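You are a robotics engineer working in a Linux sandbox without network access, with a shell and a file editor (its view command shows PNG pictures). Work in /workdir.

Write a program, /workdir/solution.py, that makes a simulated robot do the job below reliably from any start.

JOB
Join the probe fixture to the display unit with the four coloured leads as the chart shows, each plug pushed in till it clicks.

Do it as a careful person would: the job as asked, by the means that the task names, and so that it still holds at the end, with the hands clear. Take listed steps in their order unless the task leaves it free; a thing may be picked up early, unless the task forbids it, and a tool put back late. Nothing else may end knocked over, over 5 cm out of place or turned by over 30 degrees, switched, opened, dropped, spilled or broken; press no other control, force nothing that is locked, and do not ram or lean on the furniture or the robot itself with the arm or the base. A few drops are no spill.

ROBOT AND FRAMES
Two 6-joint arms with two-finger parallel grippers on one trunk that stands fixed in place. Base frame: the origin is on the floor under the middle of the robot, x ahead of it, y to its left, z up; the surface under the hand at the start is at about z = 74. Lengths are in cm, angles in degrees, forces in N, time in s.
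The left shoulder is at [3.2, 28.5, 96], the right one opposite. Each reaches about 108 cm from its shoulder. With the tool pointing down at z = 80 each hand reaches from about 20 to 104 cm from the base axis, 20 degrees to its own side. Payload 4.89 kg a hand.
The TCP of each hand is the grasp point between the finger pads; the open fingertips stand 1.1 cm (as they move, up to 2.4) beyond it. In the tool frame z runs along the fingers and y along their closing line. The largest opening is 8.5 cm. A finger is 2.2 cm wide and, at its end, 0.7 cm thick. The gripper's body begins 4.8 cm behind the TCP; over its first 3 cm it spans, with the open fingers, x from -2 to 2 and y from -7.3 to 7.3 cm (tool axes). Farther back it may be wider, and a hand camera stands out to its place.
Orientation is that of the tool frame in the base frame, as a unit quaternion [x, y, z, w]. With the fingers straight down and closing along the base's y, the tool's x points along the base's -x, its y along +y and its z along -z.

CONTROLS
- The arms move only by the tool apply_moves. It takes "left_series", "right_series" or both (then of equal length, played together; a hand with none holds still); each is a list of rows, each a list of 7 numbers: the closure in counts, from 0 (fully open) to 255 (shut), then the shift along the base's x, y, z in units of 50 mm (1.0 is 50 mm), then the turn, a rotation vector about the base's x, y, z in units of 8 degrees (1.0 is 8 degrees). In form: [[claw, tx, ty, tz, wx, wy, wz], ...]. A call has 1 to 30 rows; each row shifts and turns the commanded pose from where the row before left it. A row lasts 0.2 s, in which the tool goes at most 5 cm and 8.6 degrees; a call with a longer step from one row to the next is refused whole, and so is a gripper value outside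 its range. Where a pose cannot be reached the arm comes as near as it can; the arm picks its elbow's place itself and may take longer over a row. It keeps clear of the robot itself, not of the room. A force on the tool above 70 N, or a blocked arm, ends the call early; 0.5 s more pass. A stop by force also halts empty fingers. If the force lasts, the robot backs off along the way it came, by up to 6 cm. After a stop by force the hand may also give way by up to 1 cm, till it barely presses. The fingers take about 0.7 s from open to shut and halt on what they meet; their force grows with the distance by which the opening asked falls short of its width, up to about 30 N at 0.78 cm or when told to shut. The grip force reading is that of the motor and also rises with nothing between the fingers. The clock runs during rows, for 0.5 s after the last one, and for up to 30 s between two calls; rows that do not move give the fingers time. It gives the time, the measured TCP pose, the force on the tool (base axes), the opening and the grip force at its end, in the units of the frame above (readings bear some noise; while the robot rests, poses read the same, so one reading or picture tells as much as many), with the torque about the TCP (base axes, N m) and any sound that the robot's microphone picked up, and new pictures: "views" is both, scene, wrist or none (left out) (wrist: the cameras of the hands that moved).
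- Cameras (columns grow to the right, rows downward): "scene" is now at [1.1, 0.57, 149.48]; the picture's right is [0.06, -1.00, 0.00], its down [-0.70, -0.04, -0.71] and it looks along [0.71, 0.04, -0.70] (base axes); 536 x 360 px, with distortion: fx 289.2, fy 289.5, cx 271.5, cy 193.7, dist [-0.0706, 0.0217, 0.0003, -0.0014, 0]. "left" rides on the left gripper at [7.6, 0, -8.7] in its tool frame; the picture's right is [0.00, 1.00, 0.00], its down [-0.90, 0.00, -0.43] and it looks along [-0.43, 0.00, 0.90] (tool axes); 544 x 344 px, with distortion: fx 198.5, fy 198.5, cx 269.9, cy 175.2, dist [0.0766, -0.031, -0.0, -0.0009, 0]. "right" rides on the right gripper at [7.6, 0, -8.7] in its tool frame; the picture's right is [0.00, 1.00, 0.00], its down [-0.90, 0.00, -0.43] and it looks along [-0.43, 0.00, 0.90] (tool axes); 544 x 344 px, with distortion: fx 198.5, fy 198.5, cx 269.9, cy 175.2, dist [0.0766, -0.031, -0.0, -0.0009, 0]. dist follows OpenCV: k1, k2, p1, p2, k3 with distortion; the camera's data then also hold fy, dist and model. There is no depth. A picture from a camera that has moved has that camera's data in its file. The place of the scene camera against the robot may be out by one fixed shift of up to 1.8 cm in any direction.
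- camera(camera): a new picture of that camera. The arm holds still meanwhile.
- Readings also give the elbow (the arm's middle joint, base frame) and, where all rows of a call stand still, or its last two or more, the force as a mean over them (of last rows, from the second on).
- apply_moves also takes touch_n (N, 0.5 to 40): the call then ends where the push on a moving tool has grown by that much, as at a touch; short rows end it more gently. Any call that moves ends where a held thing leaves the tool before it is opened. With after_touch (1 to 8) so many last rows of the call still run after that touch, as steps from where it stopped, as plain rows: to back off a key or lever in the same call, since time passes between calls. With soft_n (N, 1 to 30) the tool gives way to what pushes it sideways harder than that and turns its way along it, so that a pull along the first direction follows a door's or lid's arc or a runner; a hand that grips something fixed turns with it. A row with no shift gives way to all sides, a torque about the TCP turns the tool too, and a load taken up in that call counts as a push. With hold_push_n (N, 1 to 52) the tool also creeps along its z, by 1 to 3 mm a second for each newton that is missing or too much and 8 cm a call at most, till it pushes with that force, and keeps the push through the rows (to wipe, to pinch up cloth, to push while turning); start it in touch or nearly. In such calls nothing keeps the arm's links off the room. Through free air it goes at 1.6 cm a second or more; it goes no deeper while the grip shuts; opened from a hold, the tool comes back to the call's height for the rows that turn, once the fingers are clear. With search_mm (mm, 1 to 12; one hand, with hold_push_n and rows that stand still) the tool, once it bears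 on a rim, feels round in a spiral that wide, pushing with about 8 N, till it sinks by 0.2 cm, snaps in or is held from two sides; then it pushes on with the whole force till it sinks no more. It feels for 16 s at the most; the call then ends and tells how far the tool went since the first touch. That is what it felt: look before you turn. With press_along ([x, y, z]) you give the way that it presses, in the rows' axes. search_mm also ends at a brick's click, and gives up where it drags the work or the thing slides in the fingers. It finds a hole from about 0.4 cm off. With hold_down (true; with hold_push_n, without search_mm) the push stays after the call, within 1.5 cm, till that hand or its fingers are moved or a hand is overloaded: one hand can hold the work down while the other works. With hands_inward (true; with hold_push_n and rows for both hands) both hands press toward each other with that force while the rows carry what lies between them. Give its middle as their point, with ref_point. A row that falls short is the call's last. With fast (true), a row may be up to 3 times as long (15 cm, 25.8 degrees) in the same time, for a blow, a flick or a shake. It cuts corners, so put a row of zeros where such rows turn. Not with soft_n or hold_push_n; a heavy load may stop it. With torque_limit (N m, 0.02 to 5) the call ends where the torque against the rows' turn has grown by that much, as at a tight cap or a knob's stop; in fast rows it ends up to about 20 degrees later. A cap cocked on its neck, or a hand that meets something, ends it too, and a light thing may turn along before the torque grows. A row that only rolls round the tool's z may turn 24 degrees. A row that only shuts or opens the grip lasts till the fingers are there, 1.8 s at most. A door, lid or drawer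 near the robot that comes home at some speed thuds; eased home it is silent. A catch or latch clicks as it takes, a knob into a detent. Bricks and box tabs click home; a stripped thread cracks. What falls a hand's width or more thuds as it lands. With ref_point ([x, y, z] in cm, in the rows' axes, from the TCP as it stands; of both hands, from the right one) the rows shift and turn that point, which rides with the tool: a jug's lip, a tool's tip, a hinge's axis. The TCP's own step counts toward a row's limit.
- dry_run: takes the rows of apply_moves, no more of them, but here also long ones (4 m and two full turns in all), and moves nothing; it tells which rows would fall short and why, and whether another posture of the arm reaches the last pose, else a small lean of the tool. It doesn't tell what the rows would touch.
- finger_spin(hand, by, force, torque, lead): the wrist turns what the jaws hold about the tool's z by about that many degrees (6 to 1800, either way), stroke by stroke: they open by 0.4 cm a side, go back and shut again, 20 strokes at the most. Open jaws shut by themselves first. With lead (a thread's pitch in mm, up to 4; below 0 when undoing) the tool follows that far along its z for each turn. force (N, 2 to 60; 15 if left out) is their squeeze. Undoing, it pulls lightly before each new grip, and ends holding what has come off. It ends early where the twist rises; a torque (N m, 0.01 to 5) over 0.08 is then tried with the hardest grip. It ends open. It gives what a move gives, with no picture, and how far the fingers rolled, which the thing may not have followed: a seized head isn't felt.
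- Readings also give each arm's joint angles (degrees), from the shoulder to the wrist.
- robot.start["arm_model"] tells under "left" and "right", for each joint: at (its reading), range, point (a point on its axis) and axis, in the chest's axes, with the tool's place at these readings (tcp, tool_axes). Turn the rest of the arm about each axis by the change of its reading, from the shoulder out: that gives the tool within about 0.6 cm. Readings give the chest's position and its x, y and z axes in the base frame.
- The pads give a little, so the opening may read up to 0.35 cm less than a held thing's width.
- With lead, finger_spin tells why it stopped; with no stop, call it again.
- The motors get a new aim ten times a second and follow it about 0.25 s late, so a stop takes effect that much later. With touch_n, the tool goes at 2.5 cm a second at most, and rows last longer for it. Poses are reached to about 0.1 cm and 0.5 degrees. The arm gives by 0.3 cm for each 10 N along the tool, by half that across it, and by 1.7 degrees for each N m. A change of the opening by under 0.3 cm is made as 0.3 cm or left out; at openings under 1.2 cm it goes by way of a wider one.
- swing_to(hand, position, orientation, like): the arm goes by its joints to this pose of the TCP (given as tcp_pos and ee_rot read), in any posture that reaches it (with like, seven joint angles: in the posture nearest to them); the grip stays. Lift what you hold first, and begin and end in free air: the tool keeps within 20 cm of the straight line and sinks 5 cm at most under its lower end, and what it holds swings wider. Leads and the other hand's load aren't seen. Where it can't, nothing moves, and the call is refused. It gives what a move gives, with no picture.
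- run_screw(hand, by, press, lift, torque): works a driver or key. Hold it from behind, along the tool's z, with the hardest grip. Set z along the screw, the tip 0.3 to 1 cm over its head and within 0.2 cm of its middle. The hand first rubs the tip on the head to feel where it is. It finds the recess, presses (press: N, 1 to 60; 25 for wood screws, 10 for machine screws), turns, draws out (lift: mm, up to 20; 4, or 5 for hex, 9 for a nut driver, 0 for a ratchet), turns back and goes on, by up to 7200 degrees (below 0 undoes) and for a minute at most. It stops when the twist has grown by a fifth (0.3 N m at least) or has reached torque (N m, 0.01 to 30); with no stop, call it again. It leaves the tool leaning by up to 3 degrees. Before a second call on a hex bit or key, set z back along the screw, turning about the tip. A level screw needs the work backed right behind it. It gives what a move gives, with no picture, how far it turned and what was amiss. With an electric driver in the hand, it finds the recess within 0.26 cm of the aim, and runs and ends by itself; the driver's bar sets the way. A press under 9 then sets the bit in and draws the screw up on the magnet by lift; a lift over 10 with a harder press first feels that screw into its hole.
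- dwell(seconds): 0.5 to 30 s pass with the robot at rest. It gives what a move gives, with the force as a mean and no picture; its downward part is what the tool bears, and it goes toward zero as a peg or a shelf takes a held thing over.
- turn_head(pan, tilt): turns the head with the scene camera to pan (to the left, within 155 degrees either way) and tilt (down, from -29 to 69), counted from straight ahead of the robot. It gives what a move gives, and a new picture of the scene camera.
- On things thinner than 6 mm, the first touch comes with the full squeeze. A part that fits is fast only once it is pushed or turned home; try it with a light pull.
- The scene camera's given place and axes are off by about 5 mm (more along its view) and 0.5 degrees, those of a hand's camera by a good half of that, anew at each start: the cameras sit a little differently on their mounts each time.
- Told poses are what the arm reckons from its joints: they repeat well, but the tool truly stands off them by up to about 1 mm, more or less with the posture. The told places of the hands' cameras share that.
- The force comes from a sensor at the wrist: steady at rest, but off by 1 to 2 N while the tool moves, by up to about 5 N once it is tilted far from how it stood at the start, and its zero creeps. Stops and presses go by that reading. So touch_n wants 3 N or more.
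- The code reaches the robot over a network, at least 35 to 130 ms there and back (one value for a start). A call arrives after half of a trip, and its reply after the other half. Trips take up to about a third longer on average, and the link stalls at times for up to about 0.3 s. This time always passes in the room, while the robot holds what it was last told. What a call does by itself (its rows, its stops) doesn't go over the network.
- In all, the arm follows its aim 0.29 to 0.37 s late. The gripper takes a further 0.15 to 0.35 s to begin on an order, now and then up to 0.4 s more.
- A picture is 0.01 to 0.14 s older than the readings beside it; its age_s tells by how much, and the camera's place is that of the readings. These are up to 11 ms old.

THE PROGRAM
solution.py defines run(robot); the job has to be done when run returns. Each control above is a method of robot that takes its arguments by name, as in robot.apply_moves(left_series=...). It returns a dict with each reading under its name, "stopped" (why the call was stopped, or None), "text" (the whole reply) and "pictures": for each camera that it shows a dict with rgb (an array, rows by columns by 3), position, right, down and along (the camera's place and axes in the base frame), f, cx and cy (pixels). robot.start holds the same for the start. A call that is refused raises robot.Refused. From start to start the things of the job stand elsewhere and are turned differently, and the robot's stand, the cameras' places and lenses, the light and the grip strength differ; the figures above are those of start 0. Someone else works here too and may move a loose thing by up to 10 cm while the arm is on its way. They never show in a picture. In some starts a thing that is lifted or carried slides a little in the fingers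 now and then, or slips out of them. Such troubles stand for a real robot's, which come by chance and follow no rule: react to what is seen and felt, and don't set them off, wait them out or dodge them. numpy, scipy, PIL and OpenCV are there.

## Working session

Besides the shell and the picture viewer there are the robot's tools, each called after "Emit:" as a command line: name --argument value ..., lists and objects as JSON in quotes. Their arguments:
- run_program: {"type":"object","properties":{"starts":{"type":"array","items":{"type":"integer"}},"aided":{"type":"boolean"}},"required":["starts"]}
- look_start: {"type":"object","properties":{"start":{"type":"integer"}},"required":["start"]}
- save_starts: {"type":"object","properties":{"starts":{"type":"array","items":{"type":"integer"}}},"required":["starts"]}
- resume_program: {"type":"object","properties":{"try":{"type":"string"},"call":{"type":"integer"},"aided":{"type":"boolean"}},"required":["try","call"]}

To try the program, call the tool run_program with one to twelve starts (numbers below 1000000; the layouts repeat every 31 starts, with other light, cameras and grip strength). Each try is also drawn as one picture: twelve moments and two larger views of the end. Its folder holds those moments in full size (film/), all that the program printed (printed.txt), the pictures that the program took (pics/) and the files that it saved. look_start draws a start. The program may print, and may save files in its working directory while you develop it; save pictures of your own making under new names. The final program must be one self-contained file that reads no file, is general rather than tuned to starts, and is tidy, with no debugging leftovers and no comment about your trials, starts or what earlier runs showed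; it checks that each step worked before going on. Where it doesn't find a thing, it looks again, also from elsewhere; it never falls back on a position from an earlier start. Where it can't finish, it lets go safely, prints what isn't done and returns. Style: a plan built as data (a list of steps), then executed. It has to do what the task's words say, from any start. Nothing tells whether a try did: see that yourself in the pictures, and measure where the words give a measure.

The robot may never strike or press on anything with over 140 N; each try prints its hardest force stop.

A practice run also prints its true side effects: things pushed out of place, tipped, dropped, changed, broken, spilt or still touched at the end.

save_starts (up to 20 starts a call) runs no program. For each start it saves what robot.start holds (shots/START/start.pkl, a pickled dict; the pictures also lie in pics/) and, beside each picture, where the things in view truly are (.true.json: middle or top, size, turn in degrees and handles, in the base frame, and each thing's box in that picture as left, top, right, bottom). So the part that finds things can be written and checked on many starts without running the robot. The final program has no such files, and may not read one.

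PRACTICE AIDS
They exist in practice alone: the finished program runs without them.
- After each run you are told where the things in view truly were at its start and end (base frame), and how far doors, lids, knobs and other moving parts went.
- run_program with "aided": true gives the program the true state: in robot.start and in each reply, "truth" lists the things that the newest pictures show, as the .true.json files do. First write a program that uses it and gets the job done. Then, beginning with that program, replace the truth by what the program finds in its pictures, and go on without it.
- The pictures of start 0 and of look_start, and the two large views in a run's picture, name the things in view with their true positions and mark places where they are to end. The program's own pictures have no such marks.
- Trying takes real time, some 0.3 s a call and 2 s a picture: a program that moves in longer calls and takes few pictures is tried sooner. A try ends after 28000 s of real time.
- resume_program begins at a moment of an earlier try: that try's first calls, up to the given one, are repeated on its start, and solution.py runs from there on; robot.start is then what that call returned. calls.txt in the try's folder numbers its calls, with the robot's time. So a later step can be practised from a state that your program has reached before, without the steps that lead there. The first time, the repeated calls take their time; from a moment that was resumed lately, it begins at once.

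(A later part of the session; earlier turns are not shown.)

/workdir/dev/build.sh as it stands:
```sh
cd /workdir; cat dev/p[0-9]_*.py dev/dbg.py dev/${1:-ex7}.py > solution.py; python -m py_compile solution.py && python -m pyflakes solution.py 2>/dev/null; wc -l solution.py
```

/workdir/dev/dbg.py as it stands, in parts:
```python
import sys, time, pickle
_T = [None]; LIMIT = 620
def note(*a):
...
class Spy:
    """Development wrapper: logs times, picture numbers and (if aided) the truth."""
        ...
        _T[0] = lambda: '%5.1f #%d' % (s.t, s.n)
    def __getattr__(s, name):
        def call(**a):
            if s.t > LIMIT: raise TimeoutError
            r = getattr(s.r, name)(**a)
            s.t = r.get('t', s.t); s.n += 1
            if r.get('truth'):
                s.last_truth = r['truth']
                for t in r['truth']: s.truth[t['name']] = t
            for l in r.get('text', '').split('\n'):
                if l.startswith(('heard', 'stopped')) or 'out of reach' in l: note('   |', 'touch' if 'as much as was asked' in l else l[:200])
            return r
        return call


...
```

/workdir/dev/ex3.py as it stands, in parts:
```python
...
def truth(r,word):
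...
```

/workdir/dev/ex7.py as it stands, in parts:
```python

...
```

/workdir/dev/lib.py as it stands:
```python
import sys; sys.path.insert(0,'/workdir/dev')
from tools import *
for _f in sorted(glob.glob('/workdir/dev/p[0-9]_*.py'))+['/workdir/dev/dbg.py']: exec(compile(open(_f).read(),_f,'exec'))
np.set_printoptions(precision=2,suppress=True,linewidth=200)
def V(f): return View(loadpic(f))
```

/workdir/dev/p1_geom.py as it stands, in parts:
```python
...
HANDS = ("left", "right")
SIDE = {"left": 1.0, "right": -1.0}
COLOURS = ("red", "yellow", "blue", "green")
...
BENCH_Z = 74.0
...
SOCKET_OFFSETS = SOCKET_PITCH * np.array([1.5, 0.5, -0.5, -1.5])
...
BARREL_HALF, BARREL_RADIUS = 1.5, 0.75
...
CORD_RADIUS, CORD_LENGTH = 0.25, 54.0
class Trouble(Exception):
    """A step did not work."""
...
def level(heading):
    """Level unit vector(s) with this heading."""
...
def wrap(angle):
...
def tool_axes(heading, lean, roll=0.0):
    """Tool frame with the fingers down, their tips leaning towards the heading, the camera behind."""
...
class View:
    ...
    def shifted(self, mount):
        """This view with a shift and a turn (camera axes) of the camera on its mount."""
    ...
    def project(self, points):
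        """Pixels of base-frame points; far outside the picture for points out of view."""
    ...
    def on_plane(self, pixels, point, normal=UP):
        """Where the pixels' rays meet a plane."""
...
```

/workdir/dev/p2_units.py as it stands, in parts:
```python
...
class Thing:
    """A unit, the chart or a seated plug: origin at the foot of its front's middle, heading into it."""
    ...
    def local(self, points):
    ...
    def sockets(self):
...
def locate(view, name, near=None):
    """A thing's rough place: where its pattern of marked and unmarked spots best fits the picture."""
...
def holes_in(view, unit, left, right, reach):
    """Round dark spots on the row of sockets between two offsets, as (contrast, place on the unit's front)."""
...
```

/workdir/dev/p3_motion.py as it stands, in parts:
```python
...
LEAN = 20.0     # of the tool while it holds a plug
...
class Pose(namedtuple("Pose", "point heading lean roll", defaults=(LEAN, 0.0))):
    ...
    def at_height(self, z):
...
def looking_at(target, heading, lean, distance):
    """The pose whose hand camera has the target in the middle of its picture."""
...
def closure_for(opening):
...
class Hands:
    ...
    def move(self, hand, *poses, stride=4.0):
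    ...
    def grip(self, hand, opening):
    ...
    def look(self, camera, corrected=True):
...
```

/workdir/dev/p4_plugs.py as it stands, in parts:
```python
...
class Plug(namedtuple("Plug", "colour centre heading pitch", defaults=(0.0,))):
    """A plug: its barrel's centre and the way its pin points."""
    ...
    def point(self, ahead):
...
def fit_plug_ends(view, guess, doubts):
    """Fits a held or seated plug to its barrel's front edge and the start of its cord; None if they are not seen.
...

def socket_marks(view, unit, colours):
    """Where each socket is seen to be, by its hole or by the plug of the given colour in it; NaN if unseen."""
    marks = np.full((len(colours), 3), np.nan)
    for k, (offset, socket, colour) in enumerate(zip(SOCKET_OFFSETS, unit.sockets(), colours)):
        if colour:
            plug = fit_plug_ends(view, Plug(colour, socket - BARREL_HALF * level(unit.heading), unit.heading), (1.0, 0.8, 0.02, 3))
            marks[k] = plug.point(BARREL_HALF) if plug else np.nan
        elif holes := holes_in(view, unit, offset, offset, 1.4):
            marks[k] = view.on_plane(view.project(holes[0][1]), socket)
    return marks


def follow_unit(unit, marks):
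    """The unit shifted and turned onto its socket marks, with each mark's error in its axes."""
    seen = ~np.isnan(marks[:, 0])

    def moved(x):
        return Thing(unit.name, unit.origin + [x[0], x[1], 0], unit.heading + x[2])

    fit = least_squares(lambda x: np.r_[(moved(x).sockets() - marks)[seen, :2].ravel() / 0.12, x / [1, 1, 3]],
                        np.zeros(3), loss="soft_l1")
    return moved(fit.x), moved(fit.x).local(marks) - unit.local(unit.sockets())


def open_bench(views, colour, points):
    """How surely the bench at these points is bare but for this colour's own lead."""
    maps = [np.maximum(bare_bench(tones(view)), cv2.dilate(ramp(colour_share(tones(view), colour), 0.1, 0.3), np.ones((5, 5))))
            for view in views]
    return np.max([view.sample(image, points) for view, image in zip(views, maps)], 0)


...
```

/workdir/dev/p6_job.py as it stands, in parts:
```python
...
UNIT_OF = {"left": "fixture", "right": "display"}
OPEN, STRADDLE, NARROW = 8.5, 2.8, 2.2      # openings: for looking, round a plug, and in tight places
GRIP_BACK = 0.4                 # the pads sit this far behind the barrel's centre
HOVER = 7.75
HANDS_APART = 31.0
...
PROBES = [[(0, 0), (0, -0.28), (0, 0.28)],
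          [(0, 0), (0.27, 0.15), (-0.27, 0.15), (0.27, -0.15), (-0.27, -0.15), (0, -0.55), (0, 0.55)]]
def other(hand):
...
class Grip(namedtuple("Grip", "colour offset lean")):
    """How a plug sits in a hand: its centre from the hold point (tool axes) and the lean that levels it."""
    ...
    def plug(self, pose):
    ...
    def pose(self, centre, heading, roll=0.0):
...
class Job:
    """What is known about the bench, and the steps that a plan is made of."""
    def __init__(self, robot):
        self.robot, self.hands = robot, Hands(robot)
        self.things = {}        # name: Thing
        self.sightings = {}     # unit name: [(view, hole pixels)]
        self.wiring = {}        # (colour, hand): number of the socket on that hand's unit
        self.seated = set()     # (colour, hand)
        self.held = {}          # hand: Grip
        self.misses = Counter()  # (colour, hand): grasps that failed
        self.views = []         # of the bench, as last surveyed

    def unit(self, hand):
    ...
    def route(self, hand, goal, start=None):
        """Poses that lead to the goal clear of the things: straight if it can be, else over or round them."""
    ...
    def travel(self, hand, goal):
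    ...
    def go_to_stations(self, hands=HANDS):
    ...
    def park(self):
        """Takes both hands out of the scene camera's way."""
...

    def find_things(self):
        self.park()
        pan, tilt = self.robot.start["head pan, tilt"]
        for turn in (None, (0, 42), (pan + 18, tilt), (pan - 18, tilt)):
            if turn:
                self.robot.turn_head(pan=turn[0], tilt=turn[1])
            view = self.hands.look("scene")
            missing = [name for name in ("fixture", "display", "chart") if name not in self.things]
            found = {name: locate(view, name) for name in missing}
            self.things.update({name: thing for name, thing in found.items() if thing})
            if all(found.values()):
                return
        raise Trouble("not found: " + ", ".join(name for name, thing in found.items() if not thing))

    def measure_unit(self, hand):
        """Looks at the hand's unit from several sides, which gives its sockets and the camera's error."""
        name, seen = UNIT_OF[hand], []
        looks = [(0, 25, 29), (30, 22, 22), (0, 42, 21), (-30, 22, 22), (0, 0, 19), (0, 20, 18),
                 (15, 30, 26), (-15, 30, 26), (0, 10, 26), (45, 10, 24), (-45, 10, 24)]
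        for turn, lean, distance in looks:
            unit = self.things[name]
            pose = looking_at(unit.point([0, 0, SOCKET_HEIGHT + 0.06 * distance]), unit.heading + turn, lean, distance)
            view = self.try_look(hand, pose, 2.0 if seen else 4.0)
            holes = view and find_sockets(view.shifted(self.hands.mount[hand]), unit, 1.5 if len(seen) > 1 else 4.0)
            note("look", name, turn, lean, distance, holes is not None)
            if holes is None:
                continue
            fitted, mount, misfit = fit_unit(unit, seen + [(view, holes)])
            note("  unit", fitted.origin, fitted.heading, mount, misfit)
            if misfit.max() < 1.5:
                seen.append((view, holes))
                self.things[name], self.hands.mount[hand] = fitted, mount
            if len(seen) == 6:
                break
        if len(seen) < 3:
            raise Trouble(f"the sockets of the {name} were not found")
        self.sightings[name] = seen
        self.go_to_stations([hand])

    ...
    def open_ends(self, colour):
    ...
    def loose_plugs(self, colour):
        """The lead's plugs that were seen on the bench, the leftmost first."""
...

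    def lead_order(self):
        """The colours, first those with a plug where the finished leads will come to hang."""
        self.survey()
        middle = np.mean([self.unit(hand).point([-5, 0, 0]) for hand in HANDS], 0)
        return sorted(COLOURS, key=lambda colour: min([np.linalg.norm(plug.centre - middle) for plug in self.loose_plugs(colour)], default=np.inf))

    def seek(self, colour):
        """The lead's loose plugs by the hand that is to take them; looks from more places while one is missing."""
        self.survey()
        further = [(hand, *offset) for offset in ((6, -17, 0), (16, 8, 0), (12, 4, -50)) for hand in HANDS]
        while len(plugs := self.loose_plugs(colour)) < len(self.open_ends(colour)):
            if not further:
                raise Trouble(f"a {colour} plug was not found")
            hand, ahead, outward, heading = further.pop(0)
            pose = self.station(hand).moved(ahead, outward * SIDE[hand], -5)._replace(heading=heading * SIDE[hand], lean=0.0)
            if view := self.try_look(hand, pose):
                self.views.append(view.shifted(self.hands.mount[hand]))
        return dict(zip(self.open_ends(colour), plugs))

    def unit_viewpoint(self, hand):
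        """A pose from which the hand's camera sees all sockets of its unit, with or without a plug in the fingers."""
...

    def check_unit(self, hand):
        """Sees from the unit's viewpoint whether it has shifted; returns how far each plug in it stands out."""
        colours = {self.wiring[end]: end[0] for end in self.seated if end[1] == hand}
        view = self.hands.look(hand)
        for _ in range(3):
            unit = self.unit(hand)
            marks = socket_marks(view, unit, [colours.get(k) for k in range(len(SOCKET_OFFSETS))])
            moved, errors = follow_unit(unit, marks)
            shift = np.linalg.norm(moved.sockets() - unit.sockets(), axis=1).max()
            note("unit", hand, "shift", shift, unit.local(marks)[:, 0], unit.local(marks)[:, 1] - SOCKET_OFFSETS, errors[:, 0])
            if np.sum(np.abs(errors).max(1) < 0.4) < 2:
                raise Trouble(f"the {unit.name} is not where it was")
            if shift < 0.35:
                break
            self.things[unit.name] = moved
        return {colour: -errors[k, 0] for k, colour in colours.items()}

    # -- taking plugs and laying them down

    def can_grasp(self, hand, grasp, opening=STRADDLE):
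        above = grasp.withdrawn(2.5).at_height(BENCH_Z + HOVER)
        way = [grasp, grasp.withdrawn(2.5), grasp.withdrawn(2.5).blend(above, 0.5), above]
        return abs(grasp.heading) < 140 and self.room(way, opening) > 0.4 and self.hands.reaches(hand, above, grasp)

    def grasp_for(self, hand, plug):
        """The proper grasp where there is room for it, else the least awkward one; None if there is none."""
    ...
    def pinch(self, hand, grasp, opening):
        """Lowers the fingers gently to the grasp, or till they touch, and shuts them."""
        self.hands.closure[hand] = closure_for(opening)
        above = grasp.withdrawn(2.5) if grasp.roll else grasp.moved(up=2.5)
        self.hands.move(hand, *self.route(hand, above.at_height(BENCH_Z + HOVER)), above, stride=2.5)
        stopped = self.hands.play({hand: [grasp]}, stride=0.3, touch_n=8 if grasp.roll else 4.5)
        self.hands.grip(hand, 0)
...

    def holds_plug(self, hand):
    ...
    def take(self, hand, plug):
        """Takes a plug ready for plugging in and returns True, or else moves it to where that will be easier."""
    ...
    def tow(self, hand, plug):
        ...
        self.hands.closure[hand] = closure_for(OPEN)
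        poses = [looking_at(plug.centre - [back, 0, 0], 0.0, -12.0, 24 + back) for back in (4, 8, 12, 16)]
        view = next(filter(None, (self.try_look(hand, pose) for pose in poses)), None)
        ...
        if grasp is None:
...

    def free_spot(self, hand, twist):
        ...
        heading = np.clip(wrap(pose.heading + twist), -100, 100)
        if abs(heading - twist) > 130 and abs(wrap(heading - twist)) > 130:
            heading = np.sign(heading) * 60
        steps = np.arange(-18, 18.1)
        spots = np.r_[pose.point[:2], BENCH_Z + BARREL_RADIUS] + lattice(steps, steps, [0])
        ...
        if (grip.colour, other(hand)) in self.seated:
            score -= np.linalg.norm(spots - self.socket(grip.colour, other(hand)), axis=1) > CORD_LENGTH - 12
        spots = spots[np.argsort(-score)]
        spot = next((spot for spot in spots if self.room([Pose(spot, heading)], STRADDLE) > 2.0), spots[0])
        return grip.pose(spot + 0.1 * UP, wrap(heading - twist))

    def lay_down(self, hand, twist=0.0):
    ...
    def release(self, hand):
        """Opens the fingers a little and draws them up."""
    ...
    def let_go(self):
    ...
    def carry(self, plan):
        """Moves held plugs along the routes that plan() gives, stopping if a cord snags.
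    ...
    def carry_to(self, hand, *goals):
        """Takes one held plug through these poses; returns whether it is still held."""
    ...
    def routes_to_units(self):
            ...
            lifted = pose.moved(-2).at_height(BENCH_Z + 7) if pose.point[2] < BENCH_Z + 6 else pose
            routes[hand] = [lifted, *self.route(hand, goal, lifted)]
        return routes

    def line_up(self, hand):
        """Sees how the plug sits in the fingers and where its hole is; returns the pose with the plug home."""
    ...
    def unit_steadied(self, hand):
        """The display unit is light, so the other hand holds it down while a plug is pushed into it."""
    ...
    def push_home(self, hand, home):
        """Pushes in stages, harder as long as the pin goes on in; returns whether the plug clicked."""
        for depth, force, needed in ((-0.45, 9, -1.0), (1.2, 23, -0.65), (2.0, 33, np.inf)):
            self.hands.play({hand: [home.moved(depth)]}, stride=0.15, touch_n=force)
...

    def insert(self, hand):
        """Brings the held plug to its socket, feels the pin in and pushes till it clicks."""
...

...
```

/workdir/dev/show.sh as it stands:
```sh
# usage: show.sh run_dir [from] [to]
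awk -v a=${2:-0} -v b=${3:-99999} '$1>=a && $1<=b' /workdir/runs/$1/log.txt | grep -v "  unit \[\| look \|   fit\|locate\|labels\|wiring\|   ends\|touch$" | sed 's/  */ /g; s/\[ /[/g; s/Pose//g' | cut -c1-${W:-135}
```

```bash
cd /workdir; sh dev/show.sh 011_start3 38 | grep -v "probe.* 0 0\|push.* 9 -0.[456]\|heard: snap\|plugs \|hover\| hole \[0. " ; echo; sh dev/show.sh 011_start14 38 | grep "unit\|final\|TROUBLE\|LOST\|push.* [23]3\|steady" | tail -22
```

```text
 41.0 #43 TRUE fixture [81.79 18.89 74. ] 23.00 err [-0.04 -0.02 -0.04] 0.28
 41.0 #43 TRUE display [82. -2.5 74. ] 0.00 err [0.04 -0.08 0.08] 0.01
 41.0 #43 TRUE chart [93.15 -34.89 74. ] -22.00 err [1. -0.21 0. ] -1.40
 43.5 #46 order ['yellow', 'red', 'blue', 'green']
 55.1 #56 pinch left False ([64.11 52.67 74.75] h90.7 l20.0 r0.0) [-0.01 -0.03 -0.02] 1.48 [-0.1 -0.4 -0.2]
 63.6 #63 pinch right False ([65.99 -4.38 74.75] h-65.6 l20.0 r0.0) [0.05 -0.06 0.01] 1.48 [-1.7 -0.7 1. ]
 82.2 #66 unit left shift 0.03 [0.03 0.02 0.03 0.02] [0.02 0. 0. 0. ] [-0. -0. 0. -0.]
 86.8 #68 grip left [0.37 0.08 -0.01] 0.26 true ([0.55, -0.02, 0.02], 90)
 93.8 #71 push left 23 -0.04 [-0.9 -1.4 -1.3] 1.48
105.3 #76 unit right shift 0.02 [0.02 0.02 0.02 0.01] [0.03 0.01 0. 0.01] [-0. 0. 0.01 -0. ]
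118.2 #80 steady ([90.13 2.47 93.45] h-64.8 l46.7 r0.3) [-0.1 -0.6 21.9]
118.2 #81 grip right [0.2 0. -0.07] -0.25 true ([0.27, 0.04, -0.14], 90)
118.2 #81 hole [-0. 0.03 0.02]
122.4 #83 push right 9 -0.70 [-4.8 0. 0. ] 1.40
125.4 #84 push right 23 -0.01 [-3.9 -0.8 -1.5] 1.40
128.2 #86 steady end ([90.14 2.47 93.45] h-64.8 l46.7 r0.3) [0.6 -0.5 22. ]
146.9 #99 pinch left False ([77.13 47.31 74.75] h89.8 l20.0 r0.0) [0.01 -0.01 -0.08] 1.48 [0.6 0.4 0.1]
158.9 #108 pinch right False ([77.08 -11.38 74.6 ] h-90.8 l0.0 r8.0) [0.03 -0.01 0. ] 1.48 [0.2 -0.3 0.9]
158.9 #108 lay down right ([71.11 -11.39 74.7 ] h-90.8 l0.8 r0.0)
182.8 #122 pinch left False ([76.79 46.46 74.75] h90.6 l20.0 r0.0) [-0.05 0.03 -0. ] 1.40 [0.4 0.1 -0.4]
192.0 #129 pinch right False ([70.83 -11.07 74.75] h-90.5 l20.0 r0.0) [-0. -0.01 0.08] 1.40 [-2. -0.5 -0.3]
198.2 #130 TROUBLE a cord snagged
198.2 #130 lay down left ([72.21 43.64 74.85] h90.4 l20.0 r0.0)
209.3 #134 lay down right ([70.95 -16.24 74.94] h-9.8 l20.6 r0.0)
239.2 #149 pinch left True ([73.67 34.26 74.59] h-85.2 l10.0 r0.0) [-0.09 0.02 0.24] 1.40 [-0.3 1.3 4. ]
239.2 #149 lay down left ([68.6 34.27 74.94] h-85.0 l10.3 r0.0)
262.4 #163 pinch left False ([68.52 33.85 74.75] h94.9 l20.0 r0.0) [-0.07 -0.05 0.01] 1.40 [0.4 0.7 0.1]
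271.5 #170 pinch right False ([76.56 -23.54 74.75] h-88.8 l20.0 r0.0) [-0.01 -0.15 0.06] 1.40 [-1.3 -0.5 -0.4]
282.7 #173 unit left shift 0.01 [0.01 -0.04 -0. -0. ] [0.01 0.01 0. 0.01] [0.02 -0.03 0.01 0.01]
287.2 #175 grip left [0.37 0.06 -0.05] -0.37 true ([0.69, 0.03, -0.05], 90)
287.2 #175 hole [-0. -0.02 0. ]
290.7 #177 push left 9 -1.31 [1.1 -0.4 0. ] 1.40
291.8 #178 probe left blue 0 -0.28
294.9 #180 push left 9 -1.44 [0.2 -0.4 -0.6] 1.40
303.2 #184 push left 23 -0.15 [-0.2 -1.4 -4.9] 1.40
316.4 #190 unit right shift 0.04 [-0.06 0.02 0.02 0.03] [-0.09 0.02 0.01 0.02] [-0.02 0.03 0. -0.01]
329.4 #194 steady ([90.06 2.42 93.47] h-64.8 l45.8 r0.5) [0.4 -0.7 22. ]
329.4 #195 grip right [0.24 0.03 -0.08] 0.65 true ([0.12, 0.04, -0.06], 90)
329.4 #195 hole [-0. 0. 0.01]
336.5 #198 push right 23 0.21 [-0.4 0.7 -1.2] 1.35
339.3 #200 steady end ([90.04 2.42 93.47] h-65.0 l45.8 r0.4) [0.4 -0.3 21.5]
357.2 #213 pinch left False ([61.53 29.88 74.75] h80.2 l20.0 r0.0) [0.06 -0.1 -0.03] 1.40 [0.9 0.6 0.1]
366.2 #220 pinch right False ([66.48 -27.33 74.75] h-85.1 l20.0 r0.0) [-0.04 -0.14 0.06] 1.40 [-1.7 -0.3 -0.2]
378.2 #223 unit left shift 0.07 [-0.01 -0.09 -0.06 -0.03] [0.02 0.01 0.13 0.02] [0.03 -0.04 -0.01 0.02]
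384.0 #225 grip left [0.42 0.09 0. ] -1.17 true ([0.72, 0.0, 0.02], 89)
387.5 #227 push left 9 -1.27 [0.5 -0.2 1.5] 1.40
388.6 #228 probe left green 0 -0.28
391.7 #230 push left 9 -1.41 [1.3 -0.1 0.5] 1.40
399.4 #234 push left 23 -0.12 [-2.1 -1.1 -2.2] 1.40
414.1 #239 unit right shift 0.07 [-0.08 0.04 0.08 0.01] [-0.15 -0.05 -0.06 0.15] [-0.05 0.04 0.05 -0.05]
425.8 #243 steady ([90.09 2.41 93.46] h-65.1 l47.2 r0.2) [-0.2 -0.1 22.6]
425.8 #244 grip right [0.21 0.02 -0.09] 0.50 true ([0.11, 0.09, -0.08], 90)
425.8 #244 hole [-0. -0.03 0.03]
430.0 #246 push right 9 -0.73 [-7.3 3.2 -1.3] 1.40
433.2 #247 push right 23 0.13 [-3.9 2.6 -1.2] 1.40
436.0 #249 steady end ([90.1 2.4 93.47] h-65.3 l47.2 r0.2) [0.5 -0.3 22.4]
454.8 #262 pinch left False ([72.5 38.19 74.75] h91.4 l20.0 r0.0) [0.01 0.05 0.03] 1.40 [0.3 0.6 0.2]
462.9 #269 pinch right False ([71.06 -16.48 74.75] h-9.9 l20.0 r0.0) [0.1 -0.19 0.07] 1.40 [-1.4 -0.5 0. ]
477.2 #272 unit left shift 0.15 [-0.02 -0.11 -0.09 -0.12] [-0. -0.02 0.12 0.2 ] [0.02 -0.04 0.01 0.01]
483.1 #274 grip left [0.25 0.06 -0.08] -0.97 true ([0.51, -0.03, -0.11], 90)
490.4 #277 push left 23 -0.12 [-3. -0.3 0.4] 1.40
501.9 #282 unit right shift 0.09 [-0.14 -0.01 -0.04 -0.06] [-0.2 -0.08 0.05 0.15] [-0.05 0.06 0.01 -0.03]
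513.6 #286 steady ([90.07 2.44 93.48] h-65.4 l46.7 r0.4) [-0.9 0.1 22.2]
513.6 #287 grip right [0.19 0.07 -0.11] 0.14 true ([0.1, 0.0, -0.12], 90)
513.6 #287 hole [-0. -0.04 0.03]
517.4 #289 push right 9 -1.14 [-2.2 -0.8 -0.8] 1.40
518.5 #290 probe right red 0 -0.28
525.4 #293 push right 23 0.09 [-5.4 1.7 -0.2] 1.40
528.6 #295 steady end ([90.08 2.44 93.48] h-65.4 l46.7 r0.4) [-0.3 -0.2 21.9]
538.9 #300 unit left shift 0.11 [-0.06 -0.11 -0.06 -0.09] [-0.09 -0.02 0.12 0.2 ] [0. -0.03 0.03 0.01]
538.9 #300 final left {'green': np.float64(-0.007190290127383209), 'red': np.float64(-0.0007153675988334377), 'blue': np.float64(-0.028
544.7 #303 unit right shift 0.05 [-0.06 -0.03 -0.01 -0.01] [-0.19 -0.07 0.03 0.14] [-0.01 0. 0.01 -0.01]
544.7 #303 final right {'blue': np.float64(0.007093056005568343), 'yellow': np.float64(0.007912229535674902), 'green': np.float64(-0.01

170.9 #113 unit left shift 0.11 [0.01 0. 0.01 -0.14] [0.02 0.01 0. 0.21] [-0.02 0.01 0.06 -0.05]
182.4 #118 push left 23 0.11 [-1.6 -0.3 -0.1] 1.37
194.1 #123 unit right shift 0.03 [0.02 0.02 -0.09 0.02] [0.01 -0.01 0.1 0. ] [0.01 0.02 -0.08 0.04]
207.0 #127 steady ([94.95 7.41 93.49] h-65.6 l47.1 r0.5) [-0.8 0.8 22.5]
213.9 #131 push right 23 0.12 [3.9 1. -1. ] 1.37
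217.6 #133 steady end ([94.93 7.44 93.49] h-65.6 l47.1 r0.5) [-1.1 1.3 22. ]
257.0 #156 unit left shift 0.16 [-0. 0. -0.11 -0.11] [0.02 0.01 0.14 0.23] [-0.01 0.04 -0.03 0.01]
270.0 #161 push left 23 0.52 [-22.3 -6.2 1.4] 1.48
281.9 #167 unit right shift 0.04 [0.02 0.05 0.01 -0.01] [-0.05 -0.06 0.05 0.18] [-0.02 0.03 0. -0.01]
293.5 #171 steady ([94.99 7.58 93.48] h-65.0 l45.8 r1.1) [-0.4 0.9 22.3]
301.6 #175 push right 23 0.45 [-21.3 -2.4 0.2] 1.48
305.5 #178 steady end ([94.99 7.59 93.48] h-65.0 l45.8 r1.1) [-0.5 1.1 22.4]
346.5 #201 unit left shift 0.16 [-0.09 -0. -0.11 -0.14] [-0.05 0.01 0.14 0.23] [-0.05 0.07 -0.01 -0.01]
358.2 #206 push left 23 0.52 [-22.1 -5.3 1.1] 1.48
370.1 #212 unit right shift 0.06 [-0.01 -0.06 -0.04 -0.03] [-0.05 -0.03 0.09 0.19] [0.02 -0.02 -0. 0.01]
383.1 #216 steady ([94.99 7.56 93.49] h-65.5 l46.2 r0.8) [-1.1 1.5 21.4]
391.1 #220 push right 23 0.35 [-22.3 -4.4 2.7] 1.48
395.8 #223 steady end ([94.99 7.56 93.49] h-65.5 l46.2 r0.8) [-0.5 1.5 21.4]
406.8 #228 unit left shift 0.16 [-0.11 -0.06 -0.11 -0.14] [-0.07 0.03 0.14 0.23] [-0.04 0.03 0. -0. ]
406.8 #228 final left {'blue': np.float64(-0.004704698318405471), 'red': np.float64(0.0425496895662641), 'yellow': np.float64(-0.032059
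411.9 #231 unit right shift 0.14 [-0.16 -0.06 -0.04 -0.01] [-0.11 -0.02 0.09 0.22] [-0.03 0.03 0.01 -0.01]
411.9 #231 final right {'red': np.float64(-0.02985455416150838), 'yellow': np.float64(0.02619054952801083), 'green': np.float64(-0.0054
```

```bash
cd /workdir; python - <<'E'
def sub(f,a,b,n=1):
    s=open(f).read(); assert a in s,(f,a); open(f,'w').write(s.replace(a,b,n))
def cut(f,a,b,new):
    s=open(f).read(); i=s.index(a); j=s.index(b,i) if b else len(s); open(f,'w').write(s[:i]+new+s[j:])
P='dev/p4_plugs.py'; J='dev/p6_job.py'
cut(P,'def socket_marks','def follow_unit','''def socket_marks(view, unit, colours):
    """Where each socket is seen to be by its open hole, and by a plug of its colour in it; NaN where unseen."""
    holes, plugs = np.full((2, len(colours), 3), np.nan)
    for k, (offset, socket, colour) in enumerate(zip(SOCKET_OFFSETS, unit.sockets(), colours)):
        near = [hole for _, hole in holes_in(view, unit, offset, offset, 1.4) if np.abs(unit.local(hole) - unit.local(socket)).max() < 1.5]
        if near:
            holes[k] = view.on_plane(view.project(near[0]), socket)
        if plug := fit_plug_ends(view, Plug(colour, socket - BARREL_HALF * level(unit.heading), unit.heading), (1.0, 0.8, 0.02, 3)):
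            plugs[k] = plug.point(BARREL_HALF)
    return holes, plugs


''')
cut(P,'def follow_unit','def open_bench','''def follow_unit(unit, marks):
    """The unit shifted and turned onto the marks of its sockets."""
    seen = ~np.isnan(marks[:, 0])

    def moved(x):
        return Thing(unit.name, unit.origin + [x[0], x[1], 0], unit.heading + x[2])

    def errors(x):
        return np.r_[(moved(x).sockets() - marks)[seen, :2].ravel() / 0.12, x / [1, 1, 3]]

    return moved(least_squares(errors, np.zeros(3), loss="soft_l1").x)


''')
cut(J,'    def check_unit','    # -- taking plugs','''    def check_unit(self, hand):
        """Sees from the unit's viewpoint whether it has shifted, and follows it.

        Returns the colours whose sockets are seen empty, and how far each plug that is seen in its socket stands out.
        """
        colours = sorted(COLOURS, key=lambda colour: self.wiring[colour, hand])
        filled = np.array([(colour, hand) in self.seated for colour in colours])
        view = self.hands.look(hand)
        for _ in range(3):
            unit = self.unit(hand)
            holes, plugs = socket_marks(view, unit, colours)
            marks = np.where((filled | np.isnan(holes[:, 0]))[:, None] & ~np.isnan(plugs), plugs, holes)
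            moved = follow_unit(unit, marks)
            note("unit", hand, "holes", unit.local(holes)[:, 0], "plugs", unit.local(plugs)[:, 0], "side", unit.local(marks)[:, 1] - SOCKET_OFFSETS)
            if np.sum(np.linalg.norm(marks - moved.sockets(), axis=1) < 0.45) < 2:
                raise Trouble(f"the {unit.name} is not where it was")
            if np.linalg.norm(moved.sockets() - unit.sockets(), axis=1).max() < 0.4:
                break
            note("UNIT MOVED", moved.origin, moved.heading)
            self.things[unit.name] = moved
        empty = [colour for colour, off in zip(colours, np.linalg.norm(holes - moved.sockets(), axis=1)) if off < 0.4]
        stand_out = dict(zip(colours, -moved.local(plugs)[:, 0]))
        return empty, {colour: out for colour, out in stand_out.items() if colour not in empty and not np.isnan(out)}

''')
cut(J,'    def find_things','    def measure_unit','''    def find_things(self):
        """Finds the units and the chart with the scene camera; later on, follows those that have been moved."""
        self.park()
        pan, tilt = self.robot.start["head pan, tilt"]
        missing = ["fixture", "display", "chart"]
        for turn in (None, (0, 42), (pan + 18, tilt), (pan - 18, tilt)):
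            if turn:
                self.robot.turn_head(pan=turn[0], tilt=turn[1])
            view = self.hands.look("scene")
            for thing in filter(None, [locate(view, name) for name in missing]):
                missing.remove(thing.name)
                earlier, known = self.glimpses.get(thing.name), self.things.get(thing.name)
                if earlier is None:
                    self.things[thing.name] = self.glimpses[thing.name] = thing
                elif np.linalg.norm(thing.sockets() - earlier.sockets(), axis=1).min() > 1.5:
                    note("MOVED", thing.name, thing.origin, thing.heading)
                    self.things[thing.name] = Thing(thing.name, thing.origin + self.scene_error[thing.name][:3], thing.heading + self.scene_error[thing.name][3])
                    self.glimpses[thing.name] = thing
            if not missing:
                return
        raise Trouble("not found: " + ", ".join(missing))

''')
s=open(J).read()
s=s.replace('''                earlier, known = self.glimpses.get(thing.name), self.things.get(thing.name)
                if earlier is None:
                    self.things[thing.name] = self.glimpses[thing.name] = thing
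                elif np.linalg.norm(thing.sockets() - earlier.sockets(), axis=1).min() > 1.5:
                    note("MOVED", thing.name, thing.origin, thing.heading)
                    self.things[thing.name] = Thing(thing.name, thing.origin + self.scene_error[thing.name][:3], thing.heading + self.scene_error[thing.name][3])
                    self.glimpses[thing.name] = thing
''','''                earlier, known = self.glimpses.get(thing.name, thing), self.things.get(thing.name, thing)
                if known is thing or np.linalg.norm(thing.sockets() - earlier.sockets(), axis=1).mean() > 1.5:
                    note("PLACED", thing.name, thing.origin, thing.heading)
                    self.things[thing.name] = Thing(thing.name, known.origin + thing.origin - earlier.origin,
                                                    known.heading + thing.heading - earlier.heading)
                    self.glimpses[thing.name] = thing
''')
s=s.replace('''        self.things = {}        # name: Thing
''','''        self.things = {}        # name: Thing, as best known
        self.glimpses = {}      # name: Thing, as the scene camera saw it
''')
s=s.replace('''        self.misses = Counter()  # (colour, hand): grasps that failed
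''','''        self.misses = Counter()  # (colour, hand): grasps that failed
        self.tries = Counter()  # colour: how often its lead was begun
''')
s=s.replace('''        if abs(heading - twist) > 130 and abs(wrap(heading - twist)) > 130:
            heading = np.sign(heading) * 60
''','')
s=s.replace('''            score -= np.linalg.norm(spots - self.socket(grip.colour, other(hand)), axis=1) > CORD_LENGTH - 12
''','''            score -= np.linalg.norm(spots - self.socket(grip.colour, other(hand)), axis=1) > CORD_LENGTH - 12
        elif other(hand) in self.held:
            gaps = spots - self.hands.aim[other(hand)].point
            score -= (np.linalg.norm(gaps, axis=1) > CORD_LENGTH - 4) | (gaps[:, 1] * SIDE[hand] < HANDS_APART - 4)
''')
s=s.replace("looking_at(plug.centre - [back, 0, 0], 0.0, -12.0, 24 + back) for back in (4, 8, 12, 16)","looking_at(plug.centre - [back, 0, 0], 0.0, 0.0, 28 + back) for back in (0, 4, 8, 12)")
s=s.replace('''            routes[hand] = [lifted, *self.route(hand, goal, lifted)]
''','''            way = self.route(hand, goal, lifted)
            routes[hand] = [lifted, *(way if len(way) > 1 else [lifted, goal, goal])]
''')
s=s.replace("((-0.45, 9, -1.0),","((-0.4, 13, -1.0),")
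open(J,'w').write(s)
cut(J,'    def lead_order','    def seek','''    def lead_order(self):
        """The unfinished leads: the least tried first, and of those the ones that lie where finished leads will hang."""
        middle = np.mean([self.unit(hand).point([-5, 0, 0]) for hand in HANDS], 0)

        def rank(colour):
            return self.tries[colour], min([np.linalg.norm(plug.centre - middle) for plug in self.loose_plugs(colour)], default=np.inf)

        return sorted(filter(self.open_ends, COLOURS), key=rank)

''')
cut(J,'    def insert(self',None,'''    def plug_in(self, hand):
        """From just before the socket: feels the pin into the hole, pushes till it clicks, and lets go."""
        colour = self.held[hand].colour
        with self.unit_steadied(hand):
            for probes in PROBES:
                self.hands.move(hand, self.home(hand).moved(-LINE_UP), stride=1.0)
                home = self.line_up(hand)
                for left, up in probes:
                    aim = home.moved(0, left, up)
                    note("probe", hand, colour, left, up)
                    self.hands.move(hand, aim.moved(-2.0), stride=1.0)
                    if self.push_home(hand, aim):
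                        self.seated.add((colour, hand))
                        self.release(hand)
                        return
                    self.hands.move(hand, aim.moved(-2.0), stride=0.5)
                    if not self.holds_plug(hand):
                        raise Trouble(f"the {colour} plug was lost at its socket")
            self.hands.move(hand, self.home(hand).moved(-LINE_UP), stride=1.0)
        raise Trouble(f"the {colour} plug did not go into its socket")

    def deliver(self, hand):
        """Brings the held plug to its socket and plugs it in, unless it slips away."""
        if self.carry_to(hand, self.unit_viewpoint(hand)):
            self.check_unit(hand)
            before = self.home(hand).moved(-LINE_UP)
            if self.carry_to(hand, before.moved(-1.5, 0, 4), before):
                self.plug_in(hand)
                self.go_to_stations([hand])

    def join(self, colour):
        """Plugs in the loose ends of a lead, holding both at once where it can so that neither swings about."""
        self.tries[colour] += 1
        for _ in range(5):
            plugs = self.seek(colour)
            for hand in sorted(plugs, key=lambda hand: getattr(self.grasp_for(hand, plugs[hand]), "lean", None) == LEAN):
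                crowded = self.held and (plugs[hand].centre - self.hands.aim[other(hand)].point)[1] * SIDE[hand] < HANDS_APART
                if crowded or not self.take(hand, plugs[hand]):
                    break
            self.carry(self.routes_to_units)
            for hand in HANDS:
                if hand in self.held:
                    self.deliver(hand)
            if not self.open_ends(colour):
                return
        raise Trouble(f"the {colour} lead is not plugged in")

    def check_plugs(self, hand):
        """Looks at the plugs in the hand's unit: notes those that have come out, and plugs in those that hang loose."""
        self.hands.closure[hand] = closure_for(OPEN)
        self.travel(hand, self.unit_viewpoint(hand))
        empty, stand_out = self.check_unit(hand)
        note("check", hand, empty, {colour: round(float(out), 2) for colour, out in stand_out.items()})
        self.seated -= {(colour, hand) for colour in COLOURS if colour in empty or stand_out.get(colour, 0) > 0.5}
        for colour, out in stand_out.items():
            if (colour, hand) not in self.seated:
                self.held[hand] = Grip(colour, np.array([GRIP_BACK, 0, 0]) @ tool_axes(0, LEAN), LEAN)
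                self.pinch(hand, self.home(hand).moved(-out), STRADDLE)
                if not self.holds_plug(hand):
                    self.release(hand)
                    raise Trouble(f"the {colour} plug hangs loose in its socket")
                self.plug_in(hand)
        self.go_to_stations([hand])

    def stand_clear(self):
        """Lets go of whatever is held and draws both hands back from the work."""
        self.let_go()
        for hand in HANDS:
            self.hands.aim[hand] = self.hands.pose(hand)
            if self.hands.aim[hand].point[2] < BENCH_Z + HOVER - 1:
                self.release(hand)
        self.go_to_stations() if len(self.sightings) == len(HANDS) else self.park()
''')
sub(J,"HOVER = 7.75","HOVER = 7.75                    # height over the bench from which a hand looks at a plug\nLINE_UP = 3.7                   # distance from home at which plug and hole are looked at together")
sub(J,'''        self.hands.move(hand, *self.route(hand, above.at_height(BENCH_Z + HOVER)), above, stride=2.5)''','''        self.hands.move(hand, *self.route(hand, above.at_height(max(BENCH_Z + HOVER, above.point[2] + 2))), above, stride=2.5)''')
open('dev/p7_plan.py','w').write('''

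# ---------------------------------------------------------------- the plan

Step = namedtuple("Step", "action arguments")
ROUNDS, TIME_LIMIT = 14, 2400.0


def step(action, *arguments):
    return Step(action, arguments)


def preparation(job):
    """Steps that find out what is not known yet."""
    plan = [step(Job.find_things)]
    plan += [step(Job.measure_unit, hand) for hand in HANDS if UNIT_OF[hand] not in job.sightings]
    if len(job.wiring) < len(HANDS) * len(COLOURS):
        plan.append(step(Job.read_chart))
    if job.tries:
        plan += [step(Job.check_plugs, hand) for hand in HANDS]
    return plan + [step(Job.survey)]


def wiring(job):
    """Steps that join the unfinished leads and check every plug."""
    return [step(Job.join, colour) for colour in job.lead_order()] + [step(Job.check_plugs, hand) for hand in HANDS]


def execute(job, plan):
    """Carries out the steps in turn, up to the first that fails; returns whether all of them worked."""
    for action, arguments in plan:
        try:
            action(job, *arguments)
        except (Trouble, job.robot.Refused) as trouble:
            note("TROUBLE", action.__name__, *arguments, trouble)
            print(f"{' '.join([action.__name__, *arguments])}: {trouble}")
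            return False
    return True


def run(robot):
    job = Job(robot)
    for _ in range(ROUNDS):
        worked = execute(job, preparation(job)) and execute(job, wiring(job))
        if not execute(job, [step(Job.stand_clear)]):
            execute(job, [step(Job.stand_clear)])
        undone = [f"{colour} plug of the {UNIT_OF[hand]}" for colour in COLOURS for hand in job.open_ends(colour)]
        if worked and not undone or job.hands.reading["t"] > TIME_LIMIT:
            break
    print("Not plugged in: " + ", ".join(undone) if undone else "All four leads are plugged in as the chart shows.")
''')
sub('dev/dbg.py','''    def __getattr__(s, name):
''','''    def __getattr__(s, name):
        if name == 'Refused': return s.r.Refused
''')
sub('dev/dbg.py','LIMIT = 620','LIMIT = 900')
open('dev/ex7.py','w').write('''

_run, _read = run, Job.read_chart
def _rc(job):
    _read(job)
    for n,key,d in (('fixture','probe fixture',10),('display','display unit',6.5),('chart','wiring chart',9.65)):
        t=job.robot.truth.get(key); u=job.things[n]
        if t:
            hd=wrap(2*(t['yaw']+90))/2; o=np.array([*t['centre'][:2],74])-d*level(hd)
            note('TRUE',n,o,hd,'err',Thing(n,o,hd).local(u.origin),u.heading-hd)
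    pickle.dump(dict(things={n:(u.origin,u.heading) for n,u in job.things.items()},mount=job.hands.mount,truth=job.robot.truth),open('state.pkl','wb'))
Job.read_chart=_rc
def run(robot):
    try: _run(Spy(robot))
    except TimeoutError: print('TIME')
''')
E
sh dev/build.sh; cd dev; cat > t8.py <<'E'
from lib import *
_n=note; note=lambda *a:None
for run in ('011_start3','011_start14'):
    st=pickle.load(open(f'/workdir/runs/{run}/state.pkl','rb'))
    for l in open(f'/workdir/runs/{run}/log.txt'):
        if ' shift ' in l:
            w=l.split(); n=int(w[1][1:]); h=w[3]; nm=UNIT_OF[h]; u=Thing(nm,*st['things'][nm])
            v=V(f'/workdir/runs/{run}/pics/{n:03d}_{h}').shifted(st['mount'][h])
            ho,pl=socket_marks(v,u,COLOURS if h=='left' else ['yellow','red','green','blue'])
            print(run[-3:],n,h,np.linalg.norm(ho-u.sockets(),axis=1),np.linalg.norm(pl-u.sockets(),axis=1))
E
python t8.py
```

```text
1429 solution.pyTraceback (most recent call last):
  File "/workdir/dev/t8.py", line 8, in <module>
    v=V(f'/workdir/runs/{run}/pics/{n:03d}_{h}').shifted(st['mount'][h])
      ~^^^^^^^^^^^^^^^^^^^^^^^^^^^^^^^^^^^^^^^^^
  File "/workdir/dev/lib.py", line 5, in V
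    def V(f): return View(loadpic(f))
                          ~~~~~~~^^^
  File "/workdir/dev/tools.py", line 7, in loadpic
    p=json.load(open(f+'.json')); p['rgb']=np.array(Image.open(f+'.png').convert('RGB')); return p
                ~~~~^^^^^^^^^^^
FileNotFoundError: [Errno 2] No such file or directory: '/workdir/runs/011_start3/pics/066_left.json'
```

```bash
cd /workdir && ls && ls dev && wc -l dev/p[0-9]_*.py dev/dbg.py dev/ex7.py && cat dev/build.sh dev/show.sh && cat dev/p1_geom.py
```

```text
__pycache__
dev
pics
runs
shots
solution.py
start0
v
base.py
build.sh
dbg.py
ex1.py
ex2.py
ex3.py
ex4.py
ex5.py
ex6.py
ex7.py
lib.py
mont.py
p1_geom.py
p2_units.py
p3_motion.py
p4_plugs.py
p5_chart.py
p6_job.py
p7_plan.py
show.sh
t1.py
t2.py
t3.py
t4.py
t5.py
t6.py
t7.py
t8.py
tools.py
  128 dev/p1_geom.py
  173 dev/p2_units.py
  164 dev/p3_motion.py
  228 dev/p4_plugs.py
   64 dev/p5_chart.py
  565 dev/p6_job.py
   50 dev/p7_plan.py
   42 dev/dbg.py
   15 dev/ex7.py
 1429 total
cd /workdir; cat dev/p[0-9]_*.py dev/dbg.py dev/${1:-ex7}.py > solution.py; python -m py_compile solution.py && python -m pyflakes solution.py 2>/dev/null; wc -l solution.py
# usage: show.sh run_dir [from] [to]
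awk -v a=${2:-0} -v b=${3:-99999} '$1>=a && $1<=b' /workdir/runs/$1/log.txt | grep -v "  unit \[\| look \|   fit\|locate\|labels\|wiring\|   ends\|touch$" | sed 's/  */ /g; s/\[ /[/g; s/Pose//g' | cut -c1-${W:-135}
"""Joins the probe fixture to the display unit with four leads, as the wiring chart shows.

Lengths are in cm, angles in degrees, forces in N; places are in the robot's base frame.
"""
import itertools
from collections import Counter, namedtuple
from contextlib import contextmanager

import cv2
import numpy as np
from scipy.optimize import least_squares, linear_sum_assignment
from scipy.spatial.transform import Rotation

HANDS = ("left", "right")
SIDE = {"left": 1.0, "right": -1.0}
COLOURS = ("red", "yellow", "blue", "green")
UP = np.array([0.0, 0.0, 1.0])
BENCH_Z = 74.0

# Both units: a front panel with a row of sockets.
PANEL_WIDTH, PANEL_HEIGHT = 19.0, 6.7
SOCKET_PITCH, SOCKET_HEIGHT = 4.6, 4.0
SOCKET_OFFSETS = SOCKET_PITCH * np.array([1.5, 0.5, -0.5, -1.5])

# A plug: pin, coloured barrel, black strain relief, cord.
BARREL_HALF, BARREL_RADIUS = 1.5, 0.75
PIN_LENGTH, RELIEF_LENGTH = 1.25, 1.2
CORD_RADIUS, CORD_LENGTH = 0.25, 54.0


class Trouble(Exception):
    """A step did not work."""


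# ---------------------------------------------------------------- geometry

def level(heading):
    """Level unit vector(s) with this heading."""
    a = np.radians(heading)
    return np.stack([np.cos(a), np.sin(a), np.zeros_like(a)], -1)


def heading_of(v):
    return float(np.degrees(np.arctan2(v[1], v[0])))


def wrap(angle):
    return (angle + 180.0) % 360.0 - 180.0


def lattice(*axes):
    """All combinations of the given values, one to a row."""
    return np.stack(np.meshgrid(*axes, indexing="ij"), -1).reshape(-1, len(axes)).astype(float)


def place(local, origin, heading):
    """Base-frame places of points given as (ahead, left, up) from origin(s) with heading(s)."""
    local, origin = np.asarray(local, float), np.asarray(origin, float)
    heading = np.asarray(heading, float)
    axes = np.stack([level(heading), level(heading + 90), np.broadcast_to(UP, heading.shape + (3,))], -2)
    return local @ axes + (origin[..., None, :] if local.ndim > 1 else origin)


def tool_axes(heading, lean, roll=0.0):
    """Tool frame with the fingers down, their tips leaning towards the heading, the camera behind."""
    down = np.diag([-1.0, 1.0, -1.0])
    return Rotation.from_euler("ZXY", [heading, roll, -lean], degrees=True).as_matrix() @ down


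class View:
    """One picture with its camera's place and lens."""

    def __init__(self, picture):
        self.rgb = np.asarray(picture["rgb"])[..., :3].astype(np.float32)
        self.position = np.array(picture["position"], float)
        told = np.array([picture["right"], picture["down"], picture["along"]], float).T
        self.axes = Rotation.from_matrix(told).as_matrix()
        self.lens = np.array([[picture["f"], 0, picture["cx"]],
                              [0, picture.get("fy", picture["f"]), picture["cy"]], [0, 0, 1.0]])
        self.dist = np.array(picture.get("dist", np.zeros(5)), float)

    def shifted(self, mount):
        """This view with a shift and a turn (camera axes) of the camera on its mount."""
        other = object.__new__(View)
        other.__dict__.update(self.__dict__)
        other.position = self.position + self.axes @ mount[:3]
        other.axes = self.axes @ Rotation.from_rotvec(mount[3:], degrees=True).as_matrix()
        return other

    def project(self, points):
        """Pixels of base-frame points; far outside the picture for points out of view."""
        q = (np.asarray(points, float) - self.position) @ self.axes
        depth = np.maximum(q[..., 2], 1e-3)
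        x, y = q[..., 0] / depth, q[..., 1] / depth
        r2 = x * x + y * y
        k1, k2, p1, p2, k3 = self.dist
        gain = 1 + r2 * (k1 + r2 * (k2 + r2 * k3))
        u = (x * gain + 2 * p1 * x * y + p2 * (r2 + 2 * x * x)) * self.lens[0, 0] + self.lens[0, 2]
        v = (y * gain + p1 * (r2 + 2 * y * y) + 2 * p2 * x * y) * self.lens[1, 1] + self.lens[1, 2]
        return np.where((r2 < 2.8)[..., None], np.stack([u, v], -1), -1e3)

    def rays(self, pixels):
        pixels = np.asarray(pixels, float)
        flat = cv2.undistortPoints(pixels.reshape(-1, 1, 2), self.lens, self.dist).reshape(-1, 2)
        return (np.c_[flat, np.ones(len(flat))] @ self.axes.T).reshape(pixels.shape[:-1] + (3,))

    def on_plane(self, pixels, point, normal=UP):
        """Where the pixels' rays meet a plane."""
        rays = self.rays(pixels)
        return self.position + rays * (((point - self.position) @ normal) / (rays @ normal))[..., None]

    def sample(self, image, points, outside=0.0):
        """Values of a picture-sized image at base-frame points."""
        pixels = self.project(points).astype(np.float32)
        flat = pixels.reshape(-1, 2)
        padded = np.zeros((-(-len(flat) // 1024) * 1024, 2), np.float32)
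        padded[:len(flat)] = flat
        values = cv2.remap(image, padded.reshape(-1, 1024, 2), None, cv2.INTER_LINEAR,
                           borderMode=cv2.BORDER_CONSTANT, borderValue=(outside,) * 4)
        return values.reshape((-1,) + image.shape[2:])[:len(flat)].reshape(pixels.shape[:-1] + image.shape[2:])


def smooth(image, sigma):
    return cv2.GaussianBlur(image, (0, 0), sigma)


def ramp(x, low, high):
    return np.clip((x - low) / (high - low), 0, 1).astype(np.float32)
```

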